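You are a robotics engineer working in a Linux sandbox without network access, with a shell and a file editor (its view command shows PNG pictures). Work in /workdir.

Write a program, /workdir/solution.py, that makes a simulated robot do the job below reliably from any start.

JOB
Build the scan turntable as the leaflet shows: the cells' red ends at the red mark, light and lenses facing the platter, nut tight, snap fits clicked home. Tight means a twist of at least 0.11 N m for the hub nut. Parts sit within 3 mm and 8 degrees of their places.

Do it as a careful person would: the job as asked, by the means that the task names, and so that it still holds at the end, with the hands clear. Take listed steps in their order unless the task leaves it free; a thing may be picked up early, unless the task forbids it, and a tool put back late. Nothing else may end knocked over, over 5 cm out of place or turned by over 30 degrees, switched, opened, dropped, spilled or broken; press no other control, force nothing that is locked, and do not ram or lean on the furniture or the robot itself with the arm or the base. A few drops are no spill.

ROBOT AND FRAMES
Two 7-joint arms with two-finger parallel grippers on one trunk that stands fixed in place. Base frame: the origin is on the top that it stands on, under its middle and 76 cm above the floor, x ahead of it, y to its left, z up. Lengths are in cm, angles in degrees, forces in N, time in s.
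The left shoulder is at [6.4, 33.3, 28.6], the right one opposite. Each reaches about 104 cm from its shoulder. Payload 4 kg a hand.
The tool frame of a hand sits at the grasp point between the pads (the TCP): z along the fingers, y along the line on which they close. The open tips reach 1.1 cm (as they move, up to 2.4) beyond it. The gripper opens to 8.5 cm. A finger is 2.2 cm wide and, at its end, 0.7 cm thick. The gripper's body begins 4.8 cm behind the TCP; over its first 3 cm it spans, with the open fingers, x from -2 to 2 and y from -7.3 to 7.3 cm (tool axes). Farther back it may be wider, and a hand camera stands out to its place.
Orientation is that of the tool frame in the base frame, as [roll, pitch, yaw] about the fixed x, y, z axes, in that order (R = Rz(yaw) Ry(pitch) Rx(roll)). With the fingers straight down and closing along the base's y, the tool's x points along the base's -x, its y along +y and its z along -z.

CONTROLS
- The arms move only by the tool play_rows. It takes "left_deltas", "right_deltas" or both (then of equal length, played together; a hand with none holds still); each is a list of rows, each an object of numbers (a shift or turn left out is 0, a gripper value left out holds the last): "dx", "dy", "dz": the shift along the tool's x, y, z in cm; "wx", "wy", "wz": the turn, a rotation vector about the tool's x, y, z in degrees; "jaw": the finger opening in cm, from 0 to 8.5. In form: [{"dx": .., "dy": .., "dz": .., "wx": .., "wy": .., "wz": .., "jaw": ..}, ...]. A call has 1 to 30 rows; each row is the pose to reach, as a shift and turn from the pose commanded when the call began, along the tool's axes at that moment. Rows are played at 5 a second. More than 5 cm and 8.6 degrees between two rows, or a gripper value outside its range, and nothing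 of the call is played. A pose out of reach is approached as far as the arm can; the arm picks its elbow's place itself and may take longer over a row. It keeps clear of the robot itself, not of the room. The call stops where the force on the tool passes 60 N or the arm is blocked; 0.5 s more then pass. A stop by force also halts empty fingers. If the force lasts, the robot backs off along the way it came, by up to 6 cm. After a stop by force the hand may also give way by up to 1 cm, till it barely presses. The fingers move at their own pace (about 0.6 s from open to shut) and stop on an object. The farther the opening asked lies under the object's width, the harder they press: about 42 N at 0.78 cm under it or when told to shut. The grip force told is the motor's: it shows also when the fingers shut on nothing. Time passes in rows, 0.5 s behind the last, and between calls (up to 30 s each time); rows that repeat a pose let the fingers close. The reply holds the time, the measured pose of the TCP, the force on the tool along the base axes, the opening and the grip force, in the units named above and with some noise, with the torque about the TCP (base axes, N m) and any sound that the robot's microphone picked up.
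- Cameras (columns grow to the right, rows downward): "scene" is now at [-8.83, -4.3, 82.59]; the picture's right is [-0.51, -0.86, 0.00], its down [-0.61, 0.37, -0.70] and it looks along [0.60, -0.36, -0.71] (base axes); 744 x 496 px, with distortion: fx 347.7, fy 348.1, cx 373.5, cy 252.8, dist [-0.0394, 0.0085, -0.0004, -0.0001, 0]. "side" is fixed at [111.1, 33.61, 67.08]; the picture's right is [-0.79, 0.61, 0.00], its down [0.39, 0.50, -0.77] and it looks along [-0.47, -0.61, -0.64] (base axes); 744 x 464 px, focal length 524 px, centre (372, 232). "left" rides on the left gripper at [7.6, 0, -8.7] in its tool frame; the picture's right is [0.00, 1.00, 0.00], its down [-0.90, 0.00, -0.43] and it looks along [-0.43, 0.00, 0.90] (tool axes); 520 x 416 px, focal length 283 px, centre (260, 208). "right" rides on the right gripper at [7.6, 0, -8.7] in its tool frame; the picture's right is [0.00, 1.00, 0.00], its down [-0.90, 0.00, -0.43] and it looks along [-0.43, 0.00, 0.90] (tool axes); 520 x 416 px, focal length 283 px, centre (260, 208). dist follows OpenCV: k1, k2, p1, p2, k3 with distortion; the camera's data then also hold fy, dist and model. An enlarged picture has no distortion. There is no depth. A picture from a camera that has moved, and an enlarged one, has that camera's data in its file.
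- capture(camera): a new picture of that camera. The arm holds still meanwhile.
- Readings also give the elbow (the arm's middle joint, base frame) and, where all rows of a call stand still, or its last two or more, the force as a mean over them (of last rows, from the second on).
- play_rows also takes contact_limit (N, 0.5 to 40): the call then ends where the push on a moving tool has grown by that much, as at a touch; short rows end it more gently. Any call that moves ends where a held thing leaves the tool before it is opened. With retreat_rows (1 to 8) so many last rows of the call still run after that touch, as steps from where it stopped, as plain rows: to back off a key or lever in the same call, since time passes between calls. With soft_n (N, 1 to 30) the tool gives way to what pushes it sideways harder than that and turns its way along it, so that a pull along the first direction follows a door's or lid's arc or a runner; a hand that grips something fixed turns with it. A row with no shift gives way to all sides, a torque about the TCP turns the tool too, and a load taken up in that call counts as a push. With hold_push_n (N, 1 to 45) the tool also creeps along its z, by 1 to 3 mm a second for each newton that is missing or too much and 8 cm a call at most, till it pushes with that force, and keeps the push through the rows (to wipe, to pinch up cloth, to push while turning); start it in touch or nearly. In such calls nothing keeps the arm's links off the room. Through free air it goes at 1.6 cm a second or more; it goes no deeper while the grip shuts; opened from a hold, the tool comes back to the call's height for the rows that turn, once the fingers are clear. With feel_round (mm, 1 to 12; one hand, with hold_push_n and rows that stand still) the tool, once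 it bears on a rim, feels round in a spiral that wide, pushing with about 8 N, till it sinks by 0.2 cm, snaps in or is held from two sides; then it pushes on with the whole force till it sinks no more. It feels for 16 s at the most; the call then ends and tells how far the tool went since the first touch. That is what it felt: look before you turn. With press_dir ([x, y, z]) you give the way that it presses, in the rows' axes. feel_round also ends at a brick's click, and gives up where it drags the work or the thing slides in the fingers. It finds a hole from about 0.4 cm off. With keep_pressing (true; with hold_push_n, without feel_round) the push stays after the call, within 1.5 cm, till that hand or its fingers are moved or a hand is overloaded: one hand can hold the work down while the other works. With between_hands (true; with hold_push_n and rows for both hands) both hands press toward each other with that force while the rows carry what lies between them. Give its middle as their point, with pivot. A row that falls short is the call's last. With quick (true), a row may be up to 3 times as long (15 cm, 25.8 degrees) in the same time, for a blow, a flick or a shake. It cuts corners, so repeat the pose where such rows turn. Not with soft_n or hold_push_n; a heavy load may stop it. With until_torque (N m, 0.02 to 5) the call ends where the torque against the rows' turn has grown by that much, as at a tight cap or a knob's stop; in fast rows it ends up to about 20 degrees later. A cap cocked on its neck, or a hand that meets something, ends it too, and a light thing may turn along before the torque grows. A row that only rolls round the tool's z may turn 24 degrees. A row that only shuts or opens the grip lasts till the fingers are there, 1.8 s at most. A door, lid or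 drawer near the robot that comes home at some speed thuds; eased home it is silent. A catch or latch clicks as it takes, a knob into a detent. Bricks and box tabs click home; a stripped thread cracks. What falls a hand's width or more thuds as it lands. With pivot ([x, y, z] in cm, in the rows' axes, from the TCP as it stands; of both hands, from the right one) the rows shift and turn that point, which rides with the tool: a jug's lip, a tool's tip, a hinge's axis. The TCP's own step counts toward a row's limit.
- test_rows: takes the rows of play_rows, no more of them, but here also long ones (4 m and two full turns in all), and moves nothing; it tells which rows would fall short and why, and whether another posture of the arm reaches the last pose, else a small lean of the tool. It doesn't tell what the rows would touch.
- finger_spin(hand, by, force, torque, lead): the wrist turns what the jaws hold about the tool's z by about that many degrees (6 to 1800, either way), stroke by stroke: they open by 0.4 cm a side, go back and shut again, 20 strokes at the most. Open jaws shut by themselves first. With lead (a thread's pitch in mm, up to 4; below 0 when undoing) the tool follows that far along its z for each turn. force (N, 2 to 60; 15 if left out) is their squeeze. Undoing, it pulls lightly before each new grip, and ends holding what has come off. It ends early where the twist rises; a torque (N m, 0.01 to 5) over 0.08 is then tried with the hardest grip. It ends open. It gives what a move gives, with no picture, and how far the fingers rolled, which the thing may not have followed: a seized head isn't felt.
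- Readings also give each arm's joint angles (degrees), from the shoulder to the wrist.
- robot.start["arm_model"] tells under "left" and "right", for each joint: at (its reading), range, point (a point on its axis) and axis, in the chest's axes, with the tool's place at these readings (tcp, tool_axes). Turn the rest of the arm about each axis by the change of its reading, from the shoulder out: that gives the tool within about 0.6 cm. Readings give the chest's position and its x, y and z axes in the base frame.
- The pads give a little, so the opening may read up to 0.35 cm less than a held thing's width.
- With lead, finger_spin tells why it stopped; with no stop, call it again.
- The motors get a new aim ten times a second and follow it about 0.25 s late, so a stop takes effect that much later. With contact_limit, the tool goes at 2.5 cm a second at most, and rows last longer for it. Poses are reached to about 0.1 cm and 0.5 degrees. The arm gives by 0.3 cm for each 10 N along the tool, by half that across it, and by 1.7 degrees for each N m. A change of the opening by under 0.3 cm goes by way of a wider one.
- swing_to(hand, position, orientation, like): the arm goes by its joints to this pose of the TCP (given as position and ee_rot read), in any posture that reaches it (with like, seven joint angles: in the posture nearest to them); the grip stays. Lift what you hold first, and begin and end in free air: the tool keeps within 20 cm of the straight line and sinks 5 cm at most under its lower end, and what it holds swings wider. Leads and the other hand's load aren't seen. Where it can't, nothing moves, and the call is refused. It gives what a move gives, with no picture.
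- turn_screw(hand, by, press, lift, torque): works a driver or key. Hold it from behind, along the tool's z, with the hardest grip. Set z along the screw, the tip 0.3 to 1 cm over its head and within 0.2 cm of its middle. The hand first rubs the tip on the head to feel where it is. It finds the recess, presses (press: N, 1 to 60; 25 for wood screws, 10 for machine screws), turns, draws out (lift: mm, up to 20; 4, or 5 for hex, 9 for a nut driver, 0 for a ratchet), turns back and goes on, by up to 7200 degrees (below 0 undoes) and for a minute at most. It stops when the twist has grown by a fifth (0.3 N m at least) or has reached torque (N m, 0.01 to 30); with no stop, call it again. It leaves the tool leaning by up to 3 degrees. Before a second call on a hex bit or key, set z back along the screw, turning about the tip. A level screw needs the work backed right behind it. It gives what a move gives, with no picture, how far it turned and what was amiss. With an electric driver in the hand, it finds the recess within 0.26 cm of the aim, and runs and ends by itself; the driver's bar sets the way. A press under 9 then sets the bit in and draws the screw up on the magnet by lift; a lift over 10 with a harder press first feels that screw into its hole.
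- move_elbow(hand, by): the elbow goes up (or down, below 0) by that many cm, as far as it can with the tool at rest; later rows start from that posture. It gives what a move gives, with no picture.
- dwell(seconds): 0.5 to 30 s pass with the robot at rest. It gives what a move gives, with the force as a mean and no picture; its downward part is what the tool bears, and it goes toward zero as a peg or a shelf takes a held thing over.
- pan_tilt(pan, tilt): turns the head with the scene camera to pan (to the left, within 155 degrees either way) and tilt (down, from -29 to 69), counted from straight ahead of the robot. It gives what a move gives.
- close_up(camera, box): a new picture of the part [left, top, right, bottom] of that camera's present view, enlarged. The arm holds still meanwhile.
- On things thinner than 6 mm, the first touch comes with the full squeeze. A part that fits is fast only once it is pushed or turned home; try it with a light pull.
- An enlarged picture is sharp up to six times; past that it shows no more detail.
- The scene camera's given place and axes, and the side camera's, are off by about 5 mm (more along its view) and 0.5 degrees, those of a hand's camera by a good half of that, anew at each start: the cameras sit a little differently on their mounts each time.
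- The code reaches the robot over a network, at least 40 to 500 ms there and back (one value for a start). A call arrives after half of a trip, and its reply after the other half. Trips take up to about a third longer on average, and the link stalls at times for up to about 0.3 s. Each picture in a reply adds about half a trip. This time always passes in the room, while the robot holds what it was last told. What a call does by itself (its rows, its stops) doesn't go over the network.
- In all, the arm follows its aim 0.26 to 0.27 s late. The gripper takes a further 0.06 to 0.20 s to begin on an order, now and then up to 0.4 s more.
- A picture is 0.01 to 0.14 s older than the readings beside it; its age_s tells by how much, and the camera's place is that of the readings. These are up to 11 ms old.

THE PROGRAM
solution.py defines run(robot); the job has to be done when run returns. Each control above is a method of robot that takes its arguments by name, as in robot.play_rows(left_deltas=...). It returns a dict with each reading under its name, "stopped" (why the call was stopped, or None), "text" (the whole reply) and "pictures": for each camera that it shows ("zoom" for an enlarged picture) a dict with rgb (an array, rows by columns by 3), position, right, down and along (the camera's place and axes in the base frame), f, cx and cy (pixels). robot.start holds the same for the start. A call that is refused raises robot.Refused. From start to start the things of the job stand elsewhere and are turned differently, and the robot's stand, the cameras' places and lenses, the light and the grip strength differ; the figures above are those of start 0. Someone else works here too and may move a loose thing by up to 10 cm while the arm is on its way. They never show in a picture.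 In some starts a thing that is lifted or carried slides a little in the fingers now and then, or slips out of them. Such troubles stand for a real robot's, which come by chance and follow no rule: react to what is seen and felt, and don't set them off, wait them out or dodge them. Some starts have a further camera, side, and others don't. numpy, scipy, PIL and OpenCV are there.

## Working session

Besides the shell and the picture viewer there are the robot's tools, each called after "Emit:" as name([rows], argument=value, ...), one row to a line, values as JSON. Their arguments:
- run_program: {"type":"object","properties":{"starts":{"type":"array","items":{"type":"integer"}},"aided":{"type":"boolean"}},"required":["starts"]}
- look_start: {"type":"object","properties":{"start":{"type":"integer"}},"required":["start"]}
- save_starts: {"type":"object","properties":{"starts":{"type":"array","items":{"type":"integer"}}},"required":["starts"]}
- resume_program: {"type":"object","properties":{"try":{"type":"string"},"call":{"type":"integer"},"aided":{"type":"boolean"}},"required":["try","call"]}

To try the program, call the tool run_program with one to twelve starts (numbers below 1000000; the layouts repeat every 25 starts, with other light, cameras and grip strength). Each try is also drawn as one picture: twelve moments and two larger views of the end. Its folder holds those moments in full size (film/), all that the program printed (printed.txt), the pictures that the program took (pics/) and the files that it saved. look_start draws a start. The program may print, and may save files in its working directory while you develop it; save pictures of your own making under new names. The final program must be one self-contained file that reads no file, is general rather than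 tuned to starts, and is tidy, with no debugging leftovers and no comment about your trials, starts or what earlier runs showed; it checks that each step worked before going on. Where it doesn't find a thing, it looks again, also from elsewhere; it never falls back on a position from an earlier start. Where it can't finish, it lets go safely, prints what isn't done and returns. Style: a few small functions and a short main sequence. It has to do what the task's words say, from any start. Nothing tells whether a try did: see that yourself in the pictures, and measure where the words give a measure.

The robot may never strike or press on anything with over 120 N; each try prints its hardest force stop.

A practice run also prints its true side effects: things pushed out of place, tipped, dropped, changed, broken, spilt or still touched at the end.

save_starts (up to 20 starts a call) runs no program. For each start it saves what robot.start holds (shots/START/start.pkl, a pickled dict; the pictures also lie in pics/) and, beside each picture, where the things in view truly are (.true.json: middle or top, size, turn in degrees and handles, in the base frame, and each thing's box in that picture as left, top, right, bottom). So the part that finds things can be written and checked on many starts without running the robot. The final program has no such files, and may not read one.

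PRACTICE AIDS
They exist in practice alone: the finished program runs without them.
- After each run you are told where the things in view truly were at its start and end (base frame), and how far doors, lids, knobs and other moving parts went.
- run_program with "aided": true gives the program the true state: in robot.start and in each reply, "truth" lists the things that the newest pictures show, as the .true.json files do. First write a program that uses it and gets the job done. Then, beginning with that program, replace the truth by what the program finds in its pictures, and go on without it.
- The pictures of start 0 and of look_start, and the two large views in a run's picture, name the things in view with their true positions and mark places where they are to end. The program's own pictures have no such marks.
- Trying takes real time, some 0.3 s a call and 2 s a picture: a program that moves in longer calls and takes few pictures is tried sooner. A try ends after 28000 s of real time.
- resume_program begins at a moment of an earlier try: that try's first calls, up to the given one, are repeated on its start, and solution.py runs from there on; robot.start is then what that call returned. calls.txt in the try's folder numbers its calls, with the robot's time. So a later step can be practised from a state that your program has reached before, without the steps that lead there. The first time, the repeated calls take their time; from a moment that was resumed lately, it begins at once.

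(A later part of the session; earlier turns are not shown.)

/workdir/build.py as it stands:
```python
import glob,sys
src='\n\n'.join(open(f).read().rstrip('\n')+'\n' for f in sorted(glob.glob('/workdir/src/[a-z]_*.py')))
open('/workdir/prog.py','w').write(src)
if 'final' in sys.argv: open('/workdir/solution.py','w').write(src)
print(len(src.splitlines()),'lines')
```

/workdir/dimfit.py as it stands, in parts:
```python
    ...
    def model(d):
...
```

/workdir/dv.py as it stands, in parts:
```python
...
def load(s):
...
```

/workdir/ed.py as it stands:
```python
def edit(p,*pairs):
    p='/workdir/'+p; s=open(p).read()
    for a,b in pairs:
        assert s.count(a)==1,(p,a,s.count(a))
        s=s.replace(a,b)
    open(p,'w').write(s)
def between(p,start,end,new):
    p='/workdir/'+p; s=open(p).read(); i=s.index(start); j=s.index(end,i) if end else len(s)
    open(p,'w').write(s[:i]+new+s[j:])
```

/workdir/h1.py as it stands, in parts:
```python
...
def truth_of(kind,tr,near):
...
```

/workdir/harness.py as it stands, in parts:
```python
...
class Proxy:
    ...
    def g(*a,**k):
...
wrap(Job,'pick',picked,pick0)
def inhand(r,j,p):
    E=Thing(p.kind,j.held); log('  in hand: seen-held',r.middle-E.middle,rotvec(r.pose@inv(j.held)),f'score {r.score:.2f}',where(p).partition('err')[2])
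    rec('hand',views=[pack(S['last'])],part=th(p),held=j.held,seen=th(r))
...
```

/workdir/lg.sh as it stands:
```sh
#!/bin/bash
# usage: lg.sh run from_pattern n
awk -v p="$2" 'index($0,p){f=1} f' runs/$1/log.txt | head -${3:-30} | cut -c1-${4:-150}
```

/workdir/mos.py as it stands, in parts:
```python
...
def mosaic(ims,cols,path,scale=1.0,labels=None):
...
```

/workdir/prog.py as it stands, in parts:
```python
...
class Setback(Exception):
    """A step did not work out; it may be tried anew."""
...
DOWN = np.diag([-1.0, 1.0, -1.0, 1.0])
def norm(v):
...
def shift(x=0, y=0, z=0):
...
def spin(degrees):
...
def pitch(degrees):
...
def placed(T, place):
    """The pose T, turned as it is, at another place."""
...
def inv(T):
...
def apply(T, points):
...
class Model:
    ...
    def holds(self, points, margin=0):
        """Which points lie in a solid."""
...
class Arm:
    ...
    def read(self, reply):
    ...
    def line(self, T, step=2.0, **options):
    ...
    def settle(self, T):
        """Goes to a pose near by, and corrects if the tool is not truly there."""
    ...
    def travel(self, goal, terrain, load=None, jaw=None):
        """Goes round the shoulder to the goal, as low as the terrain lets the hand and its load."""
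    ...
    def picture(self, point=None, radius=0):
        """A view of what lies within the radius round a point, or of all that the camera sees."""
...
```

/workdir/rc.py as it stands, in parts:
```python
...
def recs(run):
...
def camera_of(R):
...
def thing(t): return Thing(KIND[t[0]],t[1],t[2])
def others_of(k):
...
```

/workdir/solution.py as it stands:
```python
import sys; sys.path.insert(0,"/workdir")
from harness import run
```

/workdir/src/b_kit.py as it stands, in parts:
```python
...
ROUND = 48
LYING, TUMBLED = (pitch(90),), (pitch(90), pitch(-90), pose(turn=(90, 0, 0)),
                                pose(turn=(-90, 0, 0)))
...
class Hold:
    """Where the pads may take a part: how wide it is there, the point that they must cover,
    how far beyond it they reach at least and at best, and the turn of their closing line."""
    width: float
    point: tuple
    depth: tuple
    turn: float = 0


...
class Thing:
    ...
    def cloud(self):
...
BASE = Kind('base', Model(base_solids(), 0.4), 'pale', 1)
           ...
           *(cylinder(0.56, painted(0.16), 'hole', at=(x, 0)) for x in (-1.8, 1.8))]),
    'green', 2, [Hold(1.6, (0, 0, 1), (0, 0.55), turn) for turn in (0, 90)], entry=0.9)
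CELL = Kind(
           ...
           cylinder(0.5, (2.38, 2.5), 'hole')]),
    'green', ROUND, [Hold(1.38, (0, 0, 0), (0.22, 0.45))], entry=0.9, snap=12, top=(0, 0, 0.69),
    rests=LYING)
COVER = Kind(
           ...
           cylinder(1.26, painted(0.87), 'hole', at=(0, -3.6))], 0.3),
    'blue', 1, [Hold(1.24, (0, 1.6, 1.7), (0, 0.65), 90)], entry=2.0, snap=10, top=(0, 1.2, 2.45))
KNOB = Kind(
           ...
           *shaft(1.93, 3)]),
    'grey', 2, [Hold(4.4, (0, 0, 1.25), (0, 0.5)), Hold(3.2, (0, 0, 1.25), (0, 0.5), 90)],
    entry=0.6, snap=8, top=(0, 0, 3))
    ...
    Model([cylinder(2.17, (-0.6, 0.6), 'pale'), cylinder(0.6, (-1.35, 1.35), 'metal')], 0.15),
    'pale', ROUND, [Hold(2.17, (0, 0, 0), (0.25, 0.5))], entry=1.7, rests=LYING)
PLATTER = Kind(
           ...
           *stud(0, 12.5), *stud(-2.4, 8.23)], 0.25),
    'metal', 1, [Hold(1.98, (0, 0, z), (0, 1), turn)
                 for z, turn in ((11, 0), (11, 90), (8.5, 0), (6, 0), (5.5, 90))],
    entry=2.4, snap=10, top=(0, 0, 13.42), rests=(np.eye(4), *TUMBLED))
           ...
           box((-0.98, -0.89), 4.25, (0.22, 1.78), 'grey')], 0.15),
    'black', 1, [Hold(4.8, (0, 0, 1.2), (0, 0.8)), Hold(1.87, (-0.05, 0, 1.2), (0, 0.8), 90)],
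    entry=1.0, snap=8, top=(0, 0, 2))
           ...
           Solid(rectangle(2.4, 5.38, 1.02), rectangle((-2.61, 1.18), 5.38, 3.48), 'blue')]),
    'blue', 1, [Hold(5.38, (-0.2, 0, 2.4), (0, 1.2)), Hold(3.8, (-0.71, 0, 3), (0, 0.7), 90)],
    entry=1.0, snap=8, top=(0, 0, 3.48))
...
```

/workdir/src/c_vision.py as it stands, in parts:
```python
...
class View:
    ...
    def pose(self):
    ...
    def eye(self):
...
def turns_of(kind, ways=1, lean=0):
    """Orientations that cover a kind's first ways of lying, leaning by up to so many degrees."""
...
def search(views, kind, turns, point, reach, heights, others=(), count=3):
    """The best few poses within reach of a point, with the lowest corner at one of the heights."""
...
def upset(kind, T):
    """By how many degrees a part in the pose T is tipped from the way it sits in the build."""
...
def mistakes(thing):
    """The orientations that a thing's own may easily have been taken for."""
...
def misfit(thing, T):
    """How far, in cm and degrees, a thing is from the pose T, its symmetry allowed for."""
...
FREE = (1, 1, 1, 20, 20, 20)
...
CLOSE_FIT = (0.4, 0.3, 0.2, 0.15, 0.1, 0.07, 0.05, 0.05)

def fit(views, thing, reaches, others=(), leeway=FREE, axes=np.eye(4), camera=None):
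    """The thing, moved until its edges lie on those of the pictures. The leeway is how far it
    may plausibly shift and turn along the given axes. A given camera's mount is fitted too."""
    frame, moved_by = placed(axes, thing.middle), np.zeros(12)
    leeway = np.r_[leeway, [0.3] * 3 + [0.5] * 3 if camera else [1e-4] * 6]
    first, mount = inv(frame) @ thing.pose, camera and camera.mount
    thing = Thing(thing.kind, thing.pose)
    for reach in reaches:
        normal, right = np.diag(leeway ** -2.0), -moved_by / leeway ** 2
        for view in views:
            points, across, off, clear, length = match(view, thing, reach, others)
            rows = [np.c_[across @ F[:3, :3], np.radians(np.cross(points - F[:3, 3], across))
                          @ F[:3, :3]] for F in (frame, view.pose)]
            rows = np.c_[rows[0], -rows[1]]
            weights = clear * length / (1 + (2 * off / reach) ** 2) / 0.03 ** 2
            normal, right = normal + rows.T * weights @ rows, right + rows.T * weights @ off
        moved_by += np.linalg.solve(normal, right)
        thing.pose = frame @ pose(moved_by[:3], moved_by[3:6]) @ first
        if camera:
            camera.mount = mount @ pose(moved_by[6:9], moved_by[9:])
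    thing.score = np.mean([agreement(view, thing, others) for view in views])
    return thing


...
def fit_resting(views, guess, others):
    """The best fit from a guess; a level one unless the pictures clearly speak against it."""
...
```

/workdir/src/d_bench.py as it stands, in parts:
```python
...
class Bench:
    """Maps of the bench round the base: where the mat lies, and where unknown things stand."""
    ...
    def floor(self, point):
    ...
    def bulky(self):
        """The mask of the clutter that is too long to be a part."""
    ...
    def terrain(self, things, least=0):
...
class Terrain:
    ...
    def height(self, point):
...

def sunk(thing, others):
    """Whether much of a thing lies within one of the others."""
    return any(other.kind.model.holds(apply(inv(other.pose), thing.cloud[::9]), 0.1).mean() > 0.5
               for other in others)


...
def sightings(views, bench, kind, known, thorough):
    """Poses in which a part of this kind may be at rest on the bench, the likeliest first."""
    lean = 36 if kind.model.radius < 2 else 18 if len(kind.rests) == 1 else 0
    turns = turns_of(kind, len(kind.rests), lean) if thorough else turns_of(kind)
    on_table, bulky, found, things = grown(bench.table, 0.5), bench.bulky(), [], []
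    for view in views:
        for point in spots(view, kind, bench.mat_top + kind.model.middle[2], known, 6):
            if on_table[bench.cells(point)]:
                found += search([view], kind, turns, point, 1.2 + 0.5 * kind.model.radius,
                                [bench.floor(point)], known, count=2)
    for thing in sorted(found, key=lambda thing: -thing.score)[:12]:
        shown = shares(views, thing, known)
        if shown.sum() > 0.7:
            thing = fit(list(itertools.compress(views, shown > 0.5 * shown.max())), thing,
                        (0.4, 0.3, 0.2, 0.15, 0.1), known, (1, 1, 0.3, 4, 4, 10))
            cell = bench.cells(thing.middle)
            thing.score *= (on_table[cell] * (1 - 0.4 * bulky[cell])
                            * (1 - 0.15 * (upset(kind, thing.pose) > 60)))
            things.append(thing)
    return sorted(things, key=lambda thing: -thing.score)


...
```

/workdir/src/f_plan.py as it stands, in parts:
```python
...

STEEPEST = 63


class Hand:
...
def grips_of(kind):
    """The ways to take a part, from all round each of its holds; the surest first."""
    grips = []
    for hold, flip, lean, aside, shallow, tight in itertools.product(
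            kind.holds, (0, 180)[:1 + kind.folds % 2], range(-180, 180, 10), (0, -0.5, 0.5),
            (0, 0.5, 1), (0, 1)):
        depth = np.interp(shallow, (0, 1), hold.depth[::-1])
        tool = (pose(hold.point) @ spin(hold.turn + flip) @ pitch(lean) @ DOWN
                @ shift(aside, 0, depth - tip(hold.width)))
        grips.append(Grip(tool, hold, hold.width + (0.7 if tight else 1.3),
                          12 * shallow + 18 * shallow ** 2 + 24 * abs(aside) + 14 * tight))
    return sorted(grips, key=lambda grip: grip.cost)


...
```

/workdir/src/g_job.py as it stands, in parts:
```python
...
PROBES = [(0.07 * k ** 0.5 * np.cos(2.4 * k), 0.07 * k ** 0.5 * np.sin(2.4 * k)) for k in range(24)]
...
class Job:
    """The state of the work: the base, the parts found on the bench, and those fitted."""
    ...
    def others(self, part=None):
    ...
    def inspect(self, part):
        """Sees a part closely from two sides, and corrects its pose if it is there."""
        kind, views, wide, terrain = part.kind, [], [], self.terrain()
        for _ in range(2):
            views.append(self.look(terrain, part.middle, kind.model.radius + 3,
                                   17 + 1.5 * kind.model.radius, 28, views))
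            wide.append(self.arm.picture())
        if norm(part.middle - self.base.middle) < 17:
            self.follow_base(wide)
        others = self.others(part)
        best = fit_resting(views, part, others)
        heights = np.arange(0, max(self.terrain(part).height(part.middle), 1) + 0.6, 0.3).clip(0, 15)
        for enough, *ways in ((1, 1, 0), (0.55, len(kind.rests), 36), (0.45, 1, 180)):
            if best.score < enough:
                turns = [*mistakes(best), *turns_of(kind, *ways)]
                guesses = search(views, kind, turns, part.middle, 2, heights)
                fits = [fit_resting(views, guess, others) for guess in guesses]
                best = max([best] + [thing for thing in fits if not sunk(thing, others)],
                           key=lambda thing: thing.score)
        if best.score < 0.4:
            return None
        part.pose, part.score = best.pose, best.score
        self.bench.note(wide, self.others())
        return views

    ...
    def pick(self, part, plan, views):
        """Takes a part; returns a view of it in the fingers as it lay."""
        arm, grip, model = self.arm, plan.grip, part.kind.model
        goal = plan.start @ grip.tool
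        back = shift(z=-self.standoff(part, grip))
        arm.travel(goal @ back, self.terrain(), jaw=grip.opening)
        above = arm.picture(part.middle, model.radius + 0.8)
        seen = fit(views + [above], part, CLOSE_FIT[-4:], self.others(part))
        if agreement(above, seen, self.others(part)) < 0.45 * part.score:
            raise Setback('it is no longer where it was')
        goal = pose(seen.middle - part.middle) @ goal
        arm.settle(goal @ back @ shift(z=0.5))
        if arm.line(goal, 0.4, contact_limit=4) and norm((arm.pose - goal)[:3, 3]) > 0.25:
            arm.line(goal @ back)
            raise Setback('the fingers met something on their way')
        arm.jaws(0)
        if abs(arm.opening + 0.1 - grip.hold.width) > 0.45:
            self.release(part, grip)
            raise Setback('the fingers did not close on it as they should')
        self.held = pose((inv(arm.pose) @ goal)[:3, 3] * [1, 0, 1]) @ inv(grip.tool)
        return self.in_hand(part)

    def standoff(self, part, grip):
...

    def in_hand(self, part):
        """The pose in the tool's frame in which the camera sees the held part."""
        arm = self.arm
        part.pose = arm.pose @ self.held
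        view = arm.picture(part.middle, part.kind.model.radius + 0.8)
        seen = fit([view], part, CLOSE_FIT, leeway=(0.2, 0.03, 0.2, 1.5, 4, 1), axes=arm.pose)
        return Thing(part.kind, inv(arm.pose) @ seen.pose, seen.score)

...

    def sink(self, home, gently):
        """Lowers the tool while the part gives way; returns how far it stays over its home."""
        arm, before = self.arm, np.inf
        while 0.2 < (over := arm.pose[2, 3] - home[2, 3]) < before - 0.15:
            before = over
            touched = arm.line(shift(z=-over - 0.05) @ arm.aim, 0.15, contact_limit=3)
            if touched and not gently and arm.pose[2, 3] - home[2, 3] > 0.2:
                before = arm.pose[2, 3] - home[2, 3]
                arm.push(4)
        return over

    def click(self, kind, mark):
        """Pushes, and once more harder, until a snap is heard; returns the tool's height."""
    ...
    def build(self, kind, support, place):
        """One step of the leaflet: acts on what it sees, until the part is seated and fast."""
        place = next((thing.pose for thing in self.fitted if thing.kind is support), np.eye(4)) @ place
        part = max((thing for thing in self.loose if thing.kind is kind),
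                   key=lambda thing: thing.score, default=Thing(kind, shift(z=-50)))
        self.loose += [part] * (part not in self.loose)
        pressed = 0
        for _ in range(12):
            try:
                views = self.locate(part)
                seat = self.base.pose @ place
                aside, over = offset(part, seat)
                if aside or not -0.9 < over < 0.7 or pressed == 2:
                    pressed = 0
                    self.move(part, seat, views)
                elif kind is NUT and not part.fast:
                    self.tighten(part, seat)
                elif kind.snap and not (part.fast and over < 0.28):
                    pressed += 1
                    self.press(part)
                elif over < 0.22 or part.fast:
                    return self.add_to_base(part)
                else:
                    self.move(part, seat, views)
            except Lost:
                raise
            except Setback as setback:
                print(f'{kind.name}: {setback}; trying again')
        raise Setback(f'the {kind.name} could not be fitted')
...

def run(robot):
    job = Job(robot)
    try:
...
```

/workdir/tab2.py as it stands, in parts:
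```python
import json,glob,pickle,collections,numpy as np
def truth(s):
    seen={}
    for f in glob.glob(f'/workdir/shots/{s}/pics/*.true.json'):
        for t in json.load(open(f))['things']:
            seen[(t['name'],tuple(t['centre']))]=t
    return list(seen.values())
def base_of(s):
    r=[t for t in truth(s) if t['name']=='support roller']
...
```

View /workdir/tmp.png

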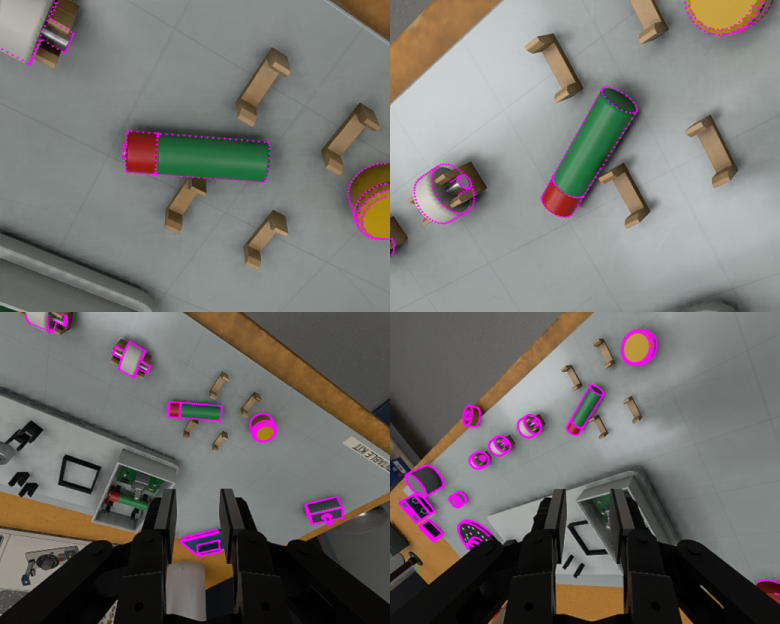

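```bash
cd /workdir && cat > e1.py <<'E'
from ed import *
edit('src/b_kit.py',
("""    how far beyond it they reach at least and at best, and the turn of their closing line.\"\"\"
    width: float
    point: tuple
    depth: tuple
    turn: float = 0
""","""    how far beyond it they reach at least and at best, and the axis along which they close.\"\"\"
    width: float
    point: tuple
    depth: tuple
    axis: str = 'y'
"""),
("[Hold(1.6, (0, 0, 1), (0, 0.55), turn) for turn in (0, 90)]","[Hold(1.6, (0, 0, 1), (0, 0.55), axis) for axis in 'xy']"),
("""    'green', ROUND, [Hold(1.38, (0, 0, 0), (0.22, 0.45))], entry=0.9, snap=12, top=(0, 0, 0.69),
    rests=LYING)""","""    'green', ROUND, [*(Hold(1.38, (0, 0, z), (0.22, 0.45)) for z in (0, -1.4, 1.4)),
                     Hold(4.95, (0, 0, 0), (0.22, 0.45), 'z')],
    entry=0.9, snap=12, top=(0, 0, 0.69), rests=LYING)"""),
("Hold(1.24, (0, 1.6, 1.7), (0, 0.65), 90)","Hold(1.24, (0, 1.6, 1.7), (0, 0.65), 'x')"),
("Hold(3.2, (0, 0, 1.25), (0, 0.5), 90)","Hold(3.2, (0, 0, 1.25), (0, 0.5), 'x')"),
("[Hold(2.17, (0, 0, 0), (0.25, 0.5))], entry=1.7","[Hold(2.17, (0, 0, 0), (0.25, 0.5)), Hold(2.7, (0, 0, 0), (0.3, 0.7), 'z')],\n    entry=1.7"),
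("""(0, 1), turn)
                 for z, turn in ((11, 0), (11, 90), (8.5, 0), (6, 0), (5.5, 90))],""","""(0, 1), axis)
                 for z, axis in ((11, 'y'), (11, 'x'), (8.5, 'y'), (6, 'y'), (5.5, 'x'))],"""),
("(0, 0.8), 90)]","(0, 0.8), 'x')]"),
("(0, 0.7), 90)]","(0, 0.7), 'x')]"),
)
edit('src/f_plan.py',
("STEEPEST = 63\n","STEEPEST = 63\nCLOSING = {'x': spin(90), 'y': np.eye(4), 'z': pose(turn=(90, 0, 0))}\n"),
("pose(hold.point) @ spin(hold.turn + flip) @ pitch(lean) @ DOWN","pose(hold.point) @ CLOSING[hold.axis] @ spin(flip) @ pitch(lean) @ DOWN"),
("12 * shallow + 18 * shallow ** 2 + 24 * abs(aside) + 14 * tight))","12 * shallow + 18 * shallow ** 2 + 24 * abs(aside) + 14 * tight\n                          + 60 * (hold.axis == 'z')))"),
)
edit('src/c_vision.py',
("""def fit(views, thing, reaches, others=(), leeway=FREE, axes=np.eye(4), camera=None):
    \"\"\"The thing, moved until its edges lie on those of the pictures. The leeway is how far it
    may plausibly shift and turn along the given axes. A given camera's mount is fitted too.\"\"\"
    frame, moved_by = placed(axes, thing.middle), np.zeros(12)
""","""def fit(views, thing, reaches, others=(), leeway=FREE, pivot=None, camera=None):
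    \"\"\"The thing, moved until its edges lie on those of the pictures. The leeway is how far it
    may plausibly shift, and turn about its middle or a pivot. A given camera is set right too.\"\"\"
    frame, moved_by = pose(thing.middle if pivot is None else pivot), np.zeros(12)
"""))
edit('src/d_bench.py',
("""def sunk(thing, others):
    \"\"\"Whether much of a thing lies within one of the others.\"\"\"
    return any(other.kind.model.holds(apply(inv(other.pose), thing.cloud[::9]), 0.1).mean() > 0.5
               for other in others)
""","""def sunk(thing, bench, others):
    \"\"\"Whether a thing reaches into the bench, or much of it lies within one of the others.\"\"\"
    points = thing.cloud[::5]
    return (points[:, 2].min() < bench.floor(points).min() - 0.4
            or any(other.kind.model.holds(apply(inv(other.pose), points), 0.1).mean() > 0.5
                   for other in others))


def merit(thing):
    \"\"\"A thing's score, less a little if it would have had to topple over.\"\"\"
    return thing.score * (1 - 0.15 * (upset(thing.kind, thing.pose) > 60))


def recognise(views, bench, guess, others, top):
    \"\"\"The pose that a part near the guess, and not higher than top, has in close views of it.\"\"\"
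    kind, fits = guess.kind, [fit_resting(views, guess, others)]
    heights = np.arange(bench.floor(guess.cloud).min(), min(top, 15) + 0.6, 0.3)
    for enough, *ways in ((1, 1, 0), (0.55, len(kind.rests), 36), (0.45, 1, 180)):
        best = max(fits, key=merit)
        if best.score < enough:
            guesses = search(views, kind, [*mistakes(best), *turns_of(kind, *ways)], guess.middle,
                             2, heights)
            found = [fit_resting(views, guess, others) for guess in guesses]
            fits += [thing for thing in found if not sunk(thing, bench, others)]
    best = max(fits, key=merit)
    gap = best.cloud[:, 2].min() - bench.floor(best.middle)
    return Thing(kind, shift(z=-gap * (abs(gap) < 0.27)) @ best.pose, best.score)
"""),
("""            thing.score *= (on_table[cell] * (1 - 0.4 * bulky[cell])
                            * (1 - 0.15 * (upset(kind, thing.pose) > 60)))
""","""            thing.score = merit(thing) * on_table[cell] * (1 - 0.4 * bulky[cell])
"""))
between('src/g_job.py',"        others = self.others(part)\n        best = fit_resting","        if best.score < 0.4:","""        top = max(self.terrain(part).height(part.middle), 1)
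        best = recognise(views, self.bench, part, self.others(part), top)
""")
edit('src/g_job.py',
("        goal = pose(seen.middle - part.middle) @ goal\n","        goal = pose((seen.middle - part.middle) * [1, 1, 0]) @ goal\n"),
("seen = fit(views + [above], part, CLOSE_FIT[-4:], self.others(part))","seen = fit(views + [above], part, CLOSE_FIT[-4:], self.others(part), (1, 1, 0.01, 1, 1, 1))"),
("        return self.in_hand(part)\n","        return self.in_hand(part, self.held, [0], (0.06, 0.06, 0.06, 1, 1, 1))\n"),
)
between('src/g_job.py',"    def in_hand(self, part):","    def sink(self",'''    def in_hand(self, part, held, slides, leeway):
        """The held part in the tool's frame, as it is seen; it may have slid down by so much."""
        arm = self.arm
        part.pose, pads = arm.pose @ held, apply(arm.pose, (0, 0, 2))
        view = arm.picture(part.middle, part.kind.model.radius + 0.8)
        fits = [fit([view], Thing(part.kind, shift(z=-slide) @ part.pose), CLOSE_FIT[3:],
                    leeway=leeway, pivot=pads) for slide in slides]
        seen = max(fits, key=lambda thing: thing.score - 0.1 * norm(thing.middle - part.middle))
        return Thing(part.kind, inv(arm.pose) @ seen.pose, seen.score)

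    def carry(self, part, plan, before, height):
        """Brings the held part to that height over its goal, and allows for any slide."""
        arm = self.arm
        part.pose = arm.pose @ self.held
        arm.travel(shift(z=height) @ plan.goal @ inv(self.held), self.terrain(part), load=part)
        after = self.in_hand(part, before.pose, np.arange(0, 1, 0.15),
                             (0.003, 0.003, 0.2, 0.3, 0.3, 0.3))
        distance, turn = misfit(after, before.pose)
        if (distance > 0.12 or turn > 2) and after.score > 0.7 * before.score:
            self.held = after.pose @ inv(before.pose) @ self.held

    def insert(self, part, seat):
        """Feels the held part into its seat, trying round about if it does not go in at once."""
        arm, kind, mark = self.arm, part.kind, len(self.arm.heard)
        home = shift(z=kind.short) @ seat @ inv(self.held)
        over = rim = kind.entry - kind.short
        for tries, (x, y) in enumerate(PROBES):
            arm.settle(shift(x, y, over + 0.3) @ home)
            over = self.sink(home, gently=kind.short > 0)
            if kind.snap and not kind.short and (over < rim - 0.25 or tries > 7):
                over = self.click(kind, mark) - home[2, 3]
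            part.fast = 'snap' in arm.heard[mark:]
            if part.fast or over < min(rim / 2, 0.5):
                return
        raise Setback('it does not go into its seat')

''')
E
python e1.py && python build.py && python - <<'E'
import re
s=open('/workdir/harness.py').read()
s=s.replace("def inhand(r,j,p):","def inhand(r,j,p,*a):")
open('/workdir/harness.py','w').write(s)
E
cat > h3.py <<'E'
from h1 import *
import time
def bench_of(run,R,cam):
    k=R[0][1]; base=Thing(BASE,k['base']); vs=[view(run,p,cam) for p in k['views']]
    return Bench(base,vs[:-6],[])
if __name__=='__main__':
  for run in sys.argv[1:]:
    R=recs(run); cam=camera_of(R); B=bench_of(run,R,cam); t0=time.time(); n=0; E=[]
    for tag,k in R:
        if tag!='inspect': continue
        vs=[view(run,p,cam) for p in k['views']]; g=thing(k['guess']); O=others_of(k)
        if sunk(g,B,[]): continue
        r=recognise(vs,B,g,O,max(1,B.terrain(O).height(g.middle))); n+=1
        x=truth_of(g.kind,vs[1].truth,r.middle)
        e=r.middle-x['centre'] if x else np.zeros(3); E.append(e)
        if norm(e)>0.19 or r.score<0.5 or upset(r.kind,r.pose)>3: print(run,vs[0].n,g.kind.name,'err',e,f'upset {upset(r.kind,r.pose):.0f} score {r.score:.2f}')
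    print(run,n,f'{time.time()-t0:.0f}s',np.sqrt(np.mean(np.square(E),0)))
E
(python h3.py 025_start10 025_start3 > o1.txt &  python h3.py 025_start5 025_start6 025_start17 > o2.txt; wait); cat o1.txt o2.txt
```

```text
1722 lines
025_start10 216 control card err [-0.02  0.06 -0.08] upset 0 score 0.49
025_start10 362 control card err [-0.04  0.03 -0.08] upset 0 score 0.50
025_start10 387 control card err [-0.05 -0.01  0.06] upset 0 score 0.50
025_start10 474 knob err [-0.05 -0.02 -0.  ] upset 90 score 0.56
025_start10 1112 roller err [-0.12 -0.02  0.1 ] upset 37 score 0.71
025_start10 35 15s [0.06 0.05 0.08]
025_start3 179 roller err [-0.13 -0.01 -0.04] upset 3 score 0.68
025_start3 40 16s [0.1  0.04 0.06]
025_start5 140 cover err [-0.01  0.02  0.  ] upset 7 score 0.67
025_start5 192 knob err [-0.05 -0.05  0.03] upset 30 score 0.59
025_start5 26 10s [0.04 0.04 0.07]
025_start6 55 control card err [-0.02  0.06 -0.05] upset 0 score 0.50
025_start6 227 drive wheel err [-0.   -0.05 -0.01] upset 26 score 0.69
025_start6 26 13s [0.03 0.04 0.06]
025_start17 454 motor err [-0.02 -0.01  0.02] upset 4 score 0.69
025_start17 683 roller err [-0.03  0.1  -0.17] upset 0 score 0.62
025_start17 26 12s [0.04 0.04 0.09]
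```

```bash
cd /workdir && python - <<'E'
from ed import *
edit('src/g_job.py',("elif over < 0.22 or part.fast:","elif over < 0.3 or part.fast:"))
edit('harness.py',("def run(robot):\n","""import json
DEV=json.load(open('/workdir/dev.json'))
_build=Job.build
def maybe(j,kind,*a):
    if kind.name not in DEV.get('skip',[]): _build(j,kind,*a)
Job.build=maybe
def run(robot):
"""))
E
echo '{"skip":["control card","cell","cover","knob","motor","drive wheel","roller"]}' > dev.json; python build.py
```

```text
1722 lines
```

Emit:
run_program(starts=[8,14,22,2,15], aided=true)

```text
start 8: the program ran to its end; ended at 797 s after 303 calls; force stops 0; side effects: none; picture: runs/026_start8/film.png
truly, at the start (base frame, cm): control card middle [81.0, 15.4, 2.6], turned -77.0 degrees; support roller middle [60.8, 43.9, 2.1], turned 135.0 degrees; support roller middle [56.6, 48.1, 2.1], turned 135.0 degrees; support roller middle [52.3, 52.3, 2.1], turned 135.0 degrees; thrust bush middle [59.8, 51.9, 1.2], turned 54.0 degrees; dotted platter middle [25.8, 54.8, 2.0], turned 135.0 degrees; gear motor middle [76.7, 9.3, 2.4], turned -137.0 degrees; drive wheel middle [81.3, 31.0, 1.4], turned -112.0 degrees; battery cell middle [68.3, 38.6, 1.9], turned 135.0 degrees; battery cell middle [64.7, 35.0, 1.9], turned 135.0 degrees; battery cover middle [60.2, 23.3, 2.2], turned -45.0 degrees; speed knob middle [48.4, 19.2, 1.8], turned 93.0 degrees; hub nut middle [42.3, 57.6, 1.9], turned -175.0 degrees; prop stage middle [35.1, 62.4, 2.6], turned 161.0 degrees; camera mast middle [8.9, 73.2, 1.0], turned 29.0 degrees; fill light middle [18.2, 76.8, 1.0], turned -114.0 degrees
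truly, at the end (base frame, cm): control card middle [81.0, 15.4, 2.6], turned -77.0 degrees; support roller middle [60.8, 43.9, 2.1], turned 135.0 degrees; support roller middle [56.6, 48.1, 2.1], turned 135.0 degrees; support roller middle [52.3, 52.3, 2.1], turned 135.0 degrees; thrust bush middle [43.5, 39.3, 3.9], turned 28.0 degrees; dotted platter middle [43.5, 39.3, 5.5], turned 102.0 degrees; gear motor middle [76.7, 9.3, 2.4], turned -137.0 degrees; drive wheel middle [81.3, 31.0, 1.3], turned -111.0 degrees; battery cell middle [68.3, 38.6, 1.9], turned 135.0 degrees; battery cell middle [64.7, 35.0, 1.9], turned 135.0 degrees; battery cover middle [60.2, 23.3, 2.2], turned -45.0 degrees; speed knob middle [48.4, 19.2, 1.8], turned 93.0 degrees; hub nut middle [43.5, 39.3, 7.7], turned 163.0 degrees; prop stage middle [43.5, 39.3, 7.6], turned 129.0 degrees; camera mast middle [37.7, 45.1, 8.8], turned 135.0 degrees; fill light middle [38.6, 44.2, 11.3], turned 135.0 degrees
The turntable is built.

start 14: the program ran to its end; ended at 844 s after 326 calls; force stops 0; side effects: none; picture: runs/026_start14/film.png
truly, at the start (base frame, cm): control card middle [40.6, -60.1, 2.6], turned -120.0 degrees; support roller middle [58.0, -39.6, 2.1], turned 45.0 degrees; support roller middle [62.2, -35.4, 2.1], turned 45.0 degrees; support roller middle [66.5, -31.1, 2.1], turned 45.0 degrees; thrust bush middle [60.9, -29.5, 1.4], turned 45.0 degrees; dotted platter middle [65.4, -2.6, 2.0], turned -4.0 degrees; gear motor middle [23.7, -52.2, 2.4], turned 82.0 degrees; drive wheel middle [33.1, -24.2, 0.9], turned -173.0 degrees; battery cell middle [49.0, -52.2, 1.6], turned 103.0 degrees; battery cell middle [39.0, -46.5, 1.6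], turned -165.0 degrees; battery cover middle [25.4, -37.8, 2.2], turned 89.0 degrees; speed knob middle [28.6, -66.1, 0.9], turned 21.0 degrees; hub nut middle [73.7, -18.1, 1.9], turned 119.0 degrees; prop stage middle [94.8, -3.9, 2.2], turned -94.0 degrees; camera mast middle [86.3, 13.2, 6.7], turned 21.0 degrees; fill light middle [82.0, -1.5, 1.9], turned 45.0 degrees
truly, at the end (base frame, cm): control card middle [40.6, -60.1, 2.6], turned -120.0 degrees; support roller middle [58.0, -39.6, 2.1], turned 45.0 degrees; support roller middle [62.2, -35.4, 2.1], turned 45.0 degrees; support roller middle [66.5, -31.1, 2.1], turned 45.0 degrees; thrust bush middle [53.4, -22.3, 3.9], turned 56.0 degrees; dotted platter middle [53.4, -22.3, 5.5], turned -12.0 degrees; gear motor middle [23.7, -52.2, 2.4], turned 82.0 degrees; drive wheel middle [33.1, -24.2, 0.9], turned -173.0 degrees; battery cell middle [49.0, -52.2, 1.6], turned 103.0 degrees; battery cell middle [39.0, -46.5, 1.6], turned -165.0 degrees; battery cover middle [25.4, -37.8, 2.2], turned 89.0 degrees; speed knob middle [28.6, -66.1, 0.9], turned 21.0 degrees; hub nut middle [53.4, -22.3, 7.7], turned 131.0 degrees; prop stage middle [53.4, -22.3, 7.6], turned 165.0 degrees; camera mast middle [59.2, -16.5, 8.8], turned 45.0 degrees; fill light middle [58.3, -17.4, 11.3], turned 46.0 degrees
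stage: the arm was stopped on its way; trying again
stage: it is no longer where it was; trying again
The turntable is built.

start 22: the program ran to its end; ended at 932 s after 368 calls; force stops 0; side effects: none; picture: runs/026_start22/film.png
truly, at the start (base frame, cm): control card middle [81.2, 15.7, 2.6], turned -112.0 degrees; support roller middle [60.8, 43.9, 2.1], turned 135.0 degrees; support roller middle [56.6, 48.1, 2.1], turned 135.0 degrees; support roller middle [52.3, 52.3, 2.1], turned 135.0 degrees; thrust bush middle [48.4, 62.1, 1.4], turned 146.0 degrees; dotted platter middle [28.1, 55.5, 2.0], turned -24.0 degrees; gear motor middle [53.6, 14.3, 2.4], turned -164.0 degrees; drive wheel middle [84.3, 25.3, 1.8], turned 81.0 degrees; battery cell middle [73.4, 32.4, 1.6], turned 26.0 degrees; battery cell middle [59.8, 37.9, 1.6], turned -18.0 degrees; battery cover middle [72.2, 6.0, 2.2], turned -16.0 degrees; speed knob middle [59.6, 50.7, 1.8], turned 143.0 degrees; hub nut middle [44.8, 58.1, 1.9], turned 151.0 degrees; prop stage middle [35.7, 69.6, 2.6], turned -98.0 degrees; camera mast middle [11.2, 44.2, 6.7], turned 5.0 degrees; fill light middle [22.7, 67.8, 1.9], turned 135.0 degrees
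truly, at the end (base frame, cm): control card middle [81.2, 15.7, 2.6], turned -112.0 degrees; support roller middle [60.8, 43.9, 2.1], turned 135.0 degrees; support roller middle [56.6, 48.1, 2.1], turned 135.0 degrees; support roller middle [52.4, 52.3, 2.1], turned 135.0 degrees; thrust bush middle [43.5, 39.3, 3.9], turned 126.0 degrees; dotted platter middle [43.5, 39.3, 5.5], turned -64.0 degrees; gear motor middle [53.6, 14.3, 2.4], turned -164.0 degrees; drive wheel middle [84.3, 25.3, 1.8], turned 81.0 degrees; battery cell middle [73.4, 32.4, 1.6], turned 26.0 degrees; battery cell middle [59.8, 37.9, 1.6], turned -18.0 degrees; battery cover middle [72.2, 6.0, 2.2], turned -16.0 degrees; speed knob middle [59.6, 50.7, 1.8], turned 143.0 degrees; hub nut middle [43.5, 39.3, 7.7], turned 120.0 degrees; prop stage middle [43.5, 39.3, 7.6], turned -144.0 degrees; camera mast middle [37.7, 45.1, 8.8], turned 135.0 degrees; fill light middle [38.6, 44.2, 11.3], turned 135.0 degrees
bush: it is no longer where it was; trying again
The turntable is built.

start 2: the program ran to its end; ended at 843 s after 319 calls; force stops 0; side effects: none; picture: runs/026_start2/film.png
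truly, at the start (base frame, cm): control card middle [25.5, -52.8, 2.6], turned 95.0 degrees; support roller middle [58.0, -39.6, 2.1], turned 45.0 degrees; support roller middle [62.2, -35.4, 2.1], turned 45.0 degrees; support roller middle [66.5, -31.1, 2.1], turned 45.0 degrees; thrust bush middle [65.3, -39.5, 1.1], turned 179.0 degrees; dotted platter middle [68.9, -4.6, 2.0], turned 45.0 degrees; gear motor middle [37.9, -60.1, 2.4], turned 162.0 degrees; drive wheel middle [37.8, -37.9, 1.8], turned 67.0 degrees; battery cell middle [52.7, -47.1, 1.9], turned 45.0 degrees; battery cell middle [49.2, -43.5, 1.9], turned 45.0 degrees; battery cover middle [34.1, -47.1, 2.2], turned -113.0 degrees; speed knob middle [27.3, -34.1, 1.8], turned -167.0 degrees; hub nut middle [71.3, -17.7, 1.9], turned -7.0 degrees; prop stage middle [81.5, -19.8, 2.6], turned 66.0 degrees; camera mast middle [59.3, 3.7, 6.7], turned -179.0 degrees; fill light middle [83.8, 2.7, 1.9], turned 9.0 degrees
truly, at the end (base frame, cm): control card middle [25.5, -52.8, 2.6], turned 95.0 degrees; support roller middle [58.0, -39.6, 2.1], turned 45.0 degrees; support roller middle [62.2, -35.4, 2.1], turned 45.0 degrees; support roller middle [66.5, -31.1, 2.1], turned 45.0 degrees; thrust bush middle [53.4, -22.2, 3.9], turned -136.0 degrees; dotted platter middle [53.4, -22.2, 5.5], turned 31.0 degrees; gear motor middle [37.9, -60.1, 2.4], turned 162.0 degrees; drive wheel middle [37.8, -37.9, 1.8], turned 67.0 degrees; battery cell middle [52.7, -47.1, 1.9], turned 45.0 degrees; battery cell middle [49.2, -43.5, 1.9], turned 45.0 degrees; battery cover middle [34.1, -47.1, 2.2], turned -113.0 degrees; speed knob middle [27.3, -34.1, 1.8], turned -167.0 degrees; hub nut middle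 [53.4, -22.2, 7.7], turned -2.0 degrees; prop stage middle [53.4, -22.2, 7.6], turned 70.0 degrees; camera mast middle [59.2, -16.4, 8.8], turned 45.0 degrees; fill light middle [58.3, -17.3, 11.3], turned 42.0 degrees
platter: it slipped out of the fingers; trying again
The turntable is built.

start 15: the program ran to its end; ended at 861 s after 336 calls; force stops 0; side effects: none; picture: runs/026_start15/film.png
truly, at the start (base frame, cm): control card middle [35.9, -41.0, 2.6], turned -68.0 degrees; support roller middle [58.0, -39.6, 2.1], turned 45.0 degrees; support roller middle [62.2, -35.4, 2.1], turned 45.0 degrees; support roller middle [66.5, -31.1, 2.1], turned 45.0 degrees; thrust bush middle [54.5, -1.1, 0.5], turned -58.0 degrees; dotted platter middle [68.9, -4.6, 2.0], turned 45.0 degrees; gear motor middle [29.2, -45.5, 2.4], turned 160.0 degrees; drive wheel middle [28.6, -35.9, 1.8], turned -51.0 degrees; battery cell middle [56.0, -44.5, 1.6], turned 124.0 degrees; battery cell middle [48.6, -41.1, 1.6], turned -135.0 degrees; battery cover middle [32.9, -58.6, 2.2], turned -167.0 degrees; speed knob middle [42.7, -44.1, 1.8], turned 159.0 degrees; hub nut middle [73.1, -17.3, 1.9], turned 32.0 degrees; prop stage middle [82.3, -19.0, 2.6], turned 143.0 degrees; camera mast middle [80.8, 5.0, 7.6], turned 106.0 degrees; fill light middle [95.3, 1.4, 1.0], turned 174.0 degrees
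truly, at the end (base frame, cm): control card middle [35.9, -41.0, 2.6], turned -68.0 degrees; support roller middle [58.0, -39.6, 2.1], turned 45.0 degrees; support roller middle [62.2, -35.4, 2.1], turned 45.0 degrees; support roller middle [66.5, -31.1, 2.1], turned 45.0 degrees; thrust bush middle [53.4, -22.2, 3.9], turned -80.0 degrees; dotted platter middle [53.4, -22.3, 5.5], turned 31.0 degrees; gear motor middle [29.2, -45.5, 2.4], turned 160.0 degrees; drive wheel middle [28.6, -35.9, 1.8], turned -51.0 degrees; battery cell middle [56.0, -44.5, 1.6], turned 124.0 degrees; battery cell middle [48.6, -41.1, 1.6], turned -135.0 degrees; battery cover middle [32.9, -58.6, 2.2], turned -167.0 degrees; speed knob middle [42.7, -44.1, 1.8], turned 159.0 degrees; hub nut middle [53.4, -22.3, 7.7], turned 36.0 degrees; prop stage middle [53.4, -22.3, 7.6], turned 149.0 degrees; camera mast middle [59.1, -16.5, 8.8], turned 45.0 degrees; fill light middle [58.3, -17.4, 11.3], turned 45.0 degrees
The turntable is built.
```

```bash
cd /workdir; ./lg.sh 026_start8 "== platter" 90 330 | grep -v "base moved\|picked\|play_rows"; python - <<'E'
import cv2,numpy as np
from mos import mosaic
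ims=[cv2.imread(f'/workdir/runs/026_start{s}/end.png')[...,::-1] for s in (8,14,22,2)]
mosaic(ims,2,'/workdir/tmp.png',0.8)
E
```

```text
[84 202s] == platter
[92 215s]   inspect platter at [23.47  1.54 -0.08] upset 0.0 score 0.77 err [ 0.01 -0.01  0.02] moved 0.05
[92 215s]   grip w 5 open 6.3 cost 0 tilt 0->0 goal [ 0.   -0.    2.33] tool [0.  0.  2.8]
[98 226s]   in hand: seen-held [ 0.08 -0.   -0.07] [-0.07  0.46  0.01] score 0.89  [-0.04 -0.09  0.02]
[100 232s]   in hand: seen-held [ 0.08 -0.   -0.06] [-0.03  0.43  0.02] score 0.83  [-0.02 -0.02  0.08]
[102 239s]   sink over 0.01 aside [0.06 0.02] F [-0.2 -0.5  0.2]
[102 239s]   inserted [0.06 0.02 0.01] fast False F [-0.2 -0.5  0.2]
[110 252s]   inspect platter at [-0.   -0.05  3.43] upset 0.0 score 0.69 err [ 0.05 -0.    0.04] moved 0.14
[110 252s] DONE platter [-0.   -0.05 -0.02] 0.0deg cpu 59 real 335
[110 252s] == nut
[117 266s]   inspect nut at [ 13.85 -11.98  -0.22] upset 0.0 score 0.73 err [-0.04 -0.06 -0.02] moved 0.21
[117 266s]   grip w 2.36 open 3.7 cost 0 tilt 0->0 goal [0.  0.  5.2] tool [0.   0.   2.95]
[123 276s]   in hand: seen-held [-0.03 -0.01 -0.01] [0.01 0.34 0.01] score 0.79  [-0.02  0.   -0.02]
[125 281s]   in hand: seen-held [-0.03 -0.01 -0.04] [0.01 0.34 0.01] score 0.72  [-0.07  0.06  0.11]
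[129 286s]   sink over 0.55 aside [-0.03 -0.01] F [-2.35 -0.93  3.65]
[133 291s]   sink over 0.03 aside [-0.01  0.04] F [-1.51 -1.22  2.04]
[133 291s]   inserted [0.   0.05 0.03] fast False F [-1.51 -1.22  2.04]
[141 303s]   inspect nut at [0.01 0.04 6.21] upset 0.0 score 0.80 err [-0.02 -0.04  0.02] moved 0.04
[147 375s]       finger_spin fingers rolled: 950.0 | strokes: 6
[148 445s]       finger_spin fingers rolled: 900.0 | strokes: 6
[149 483s]       finger_spin fingers rolled: 296.0 | strokes: 4 | stopped: the twist at the wrist rose to the torque asked for
[151 486s]   tightened fast True
[159 498s]   inspect nut at [0.02 0.02 5.58] upset 0.0 score 0.84 err [-0.02 -0.01 -0.01] moved 0.63
[159 498s] DONE nut [ 0.02  0.02 -0.58] 0.0deg cpu 62 real 734
[159 498s] == stage
[165 508s]   inspect stage at [ 22.31 -10.4    0.48] upset 0.0 score 0.92 err [-0.05  0.   -0.01] moved 0.03
[165 508s]   grip w 5 open 6.3 cost 0 tilt 0->0 goal [-0.    0.    3.78] tool [0.   0.   3.35]
[173 521s]   in hand: seen-held [-0.05 -0.01 -0.05] [ 0.42  0.31 -0.01] score 0.85  [-0.02 -0.04 -0.01]
[175 527s]   in hand: seen-held [-0.05 -0.01 -0.06] [ 0.41  0.38 -0.01] score 0.84  [-0.1  -0.03  0.03]
[177 533s]   sink over -0.03 aside [-0.01  0.01] F [-0.9 -0.1  0. ]
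[177 533s]   inserted [ 0.01  0.01 -0.03] fast True F [-0.9 -0.1  0. ]
[185 545s]   inspect stage at [ 0.02 -0.06  5.49] upset 0.0 score 0.87 err [0.04 0.04 0.  ] moved 0.10
[185 545s] DONE stage [ 0.02 -0.06  0.04] 0.0deg cpu 64 real 793
[185 545s] == mast
[194 567s]   inspect mast at [48.45  0.67 -1.11] upset 90.0 score 0.55 err [ 0.   -0.01 -0.01] moved 0.27
[194 567s]   grip w 1.98 open 3.3 cost 22 tilt 40->50 goal [53.11 -0.41 -2.1 ] tool [-0.   -1.79  6.35]
[200 581s]   in hand: seen-held [-0.03 -0.01 -0.06] [-0.42  0.31  0.29] score 0.61  [ 0.01 -0.02 -0.01]
[205 593s]   in hand: seen-held [-0.04 -0.01 -0.06] [-0.32  0.41  0.34] score 0.54  [0.05 0.04 0.01]
[216 618s]   inspect mast at [51.96  0.12  4.61] upset 0.0 score 0.47 err [ 0.01 -0.03  0.01] moved 0.01
[216 618s]   grip w 1.98 open 3.3 cost 0 tilt 0->0 goal [ 9.52 -0.   -0.  ] tool [ 0.    0.   12.42]
[225 637s]   in hand: seen-held [-0.05  0.02 -0.05] [-0.23 -0.29 -0.81] score 0.55  [0.   0.04 0.01]
[228 646s]   in hand: seen-held [-0.04  0.02 -0.07] [-0.27 -0.13 -0.88] score 0.66  [0.01 0.05 0.04]
[230 652s]   sink over 0.12 aside [-0.03  0.08] F [-0.5  1.   0.2]
[231 653s]   inserted [-0.02  0.01  0.  ] fast True F [-1.77 -0.47  8.29]
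[239 666s]   inspect mast at [8.22 0.06 6.74] upset 0.0 score 0.60 err [-0.06 -0.03  0.05] moved 0.08
[239 666s] DONE mast [-0.02  0.06  0.03] 0.4deg cpu 70 real 930
[239 666s] == light
[246 686s]   inspect light at [44.35 -8.6  -1.06] upset 2.1 score 0.54 err [ 0.02 -0.06  0.04] moved 0.51
[246 686s]   grip w 4.8 open 6.1 cost 0 tilt 12->10 goal [7.1  0.07 8.26] tool [-0.22  0.    2.47]
[252 697s]   in hand: seen-held [-0.05 -0.01 -0.01] [ 0.02  0.49 -0.08] score 0.67  [0.03 0.02 0.04]
[255 707s]   in hand: seen-held [-0.05 -0.01 -0.02] [ 0.02  0.42 -0.08] score 0.84  [-0.05  0.04 -0.01]
[257 711s]   sink over -0.01 aside [-0.09 -0.01] F [ 2.1 -0.9 -2.4]
[257 711s]   inserted [-0.09 -0.01 -0.01] fast True F [ 2.1 -0.9 -2.4]
[267 725s]   inspect light at [6.92 0.04 9.3 ] upset 2.1 score 0.82 err [-0.06 -0.05  0.11] moved 0.05
[267 725s] DONE light [-0.13 -0.02  0.04] 2.1deg cpu 73 real 1003
[267 725s] == camera head
[273 735s]   inspect camera head at [ 34.06 -17.41   0.55] upset 0.0 score 0.71 moved 1.24
[273 735s]   grip w 3.8 open 5.1 cost 0 tilt 0->0 goal [ 9.5   0.05 12.53] tool [-0.71  0.    4.55]
[279 745s]   in hand: seen-held [-0.05  0.   -0.07] [-0.32 -0.04  0.05] score 0.64 
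[281 751s]   in hand: seen-held [-0.05  0.01 -0.07] [-0.38 -0.05  0.13] score 0.56 
[284 756s]   sink over 0.56 aside [-0.03  0.  ] F [-2.48  0.91  3.05]
[286 760s]   inserted [-0.01 -0.01 -0.01] fast True F [-3.61  0.58  7.14]
[294 772s]   inspect camera head at [ 8.8   0.02 14.37] upset 0.0 score 0.61 moved 0.11
[294 772s] DONE camera head [ 0.01 -0.03  0.1 ] 0.7deg cpu 75 real 1082
[295 774s] END 7
```

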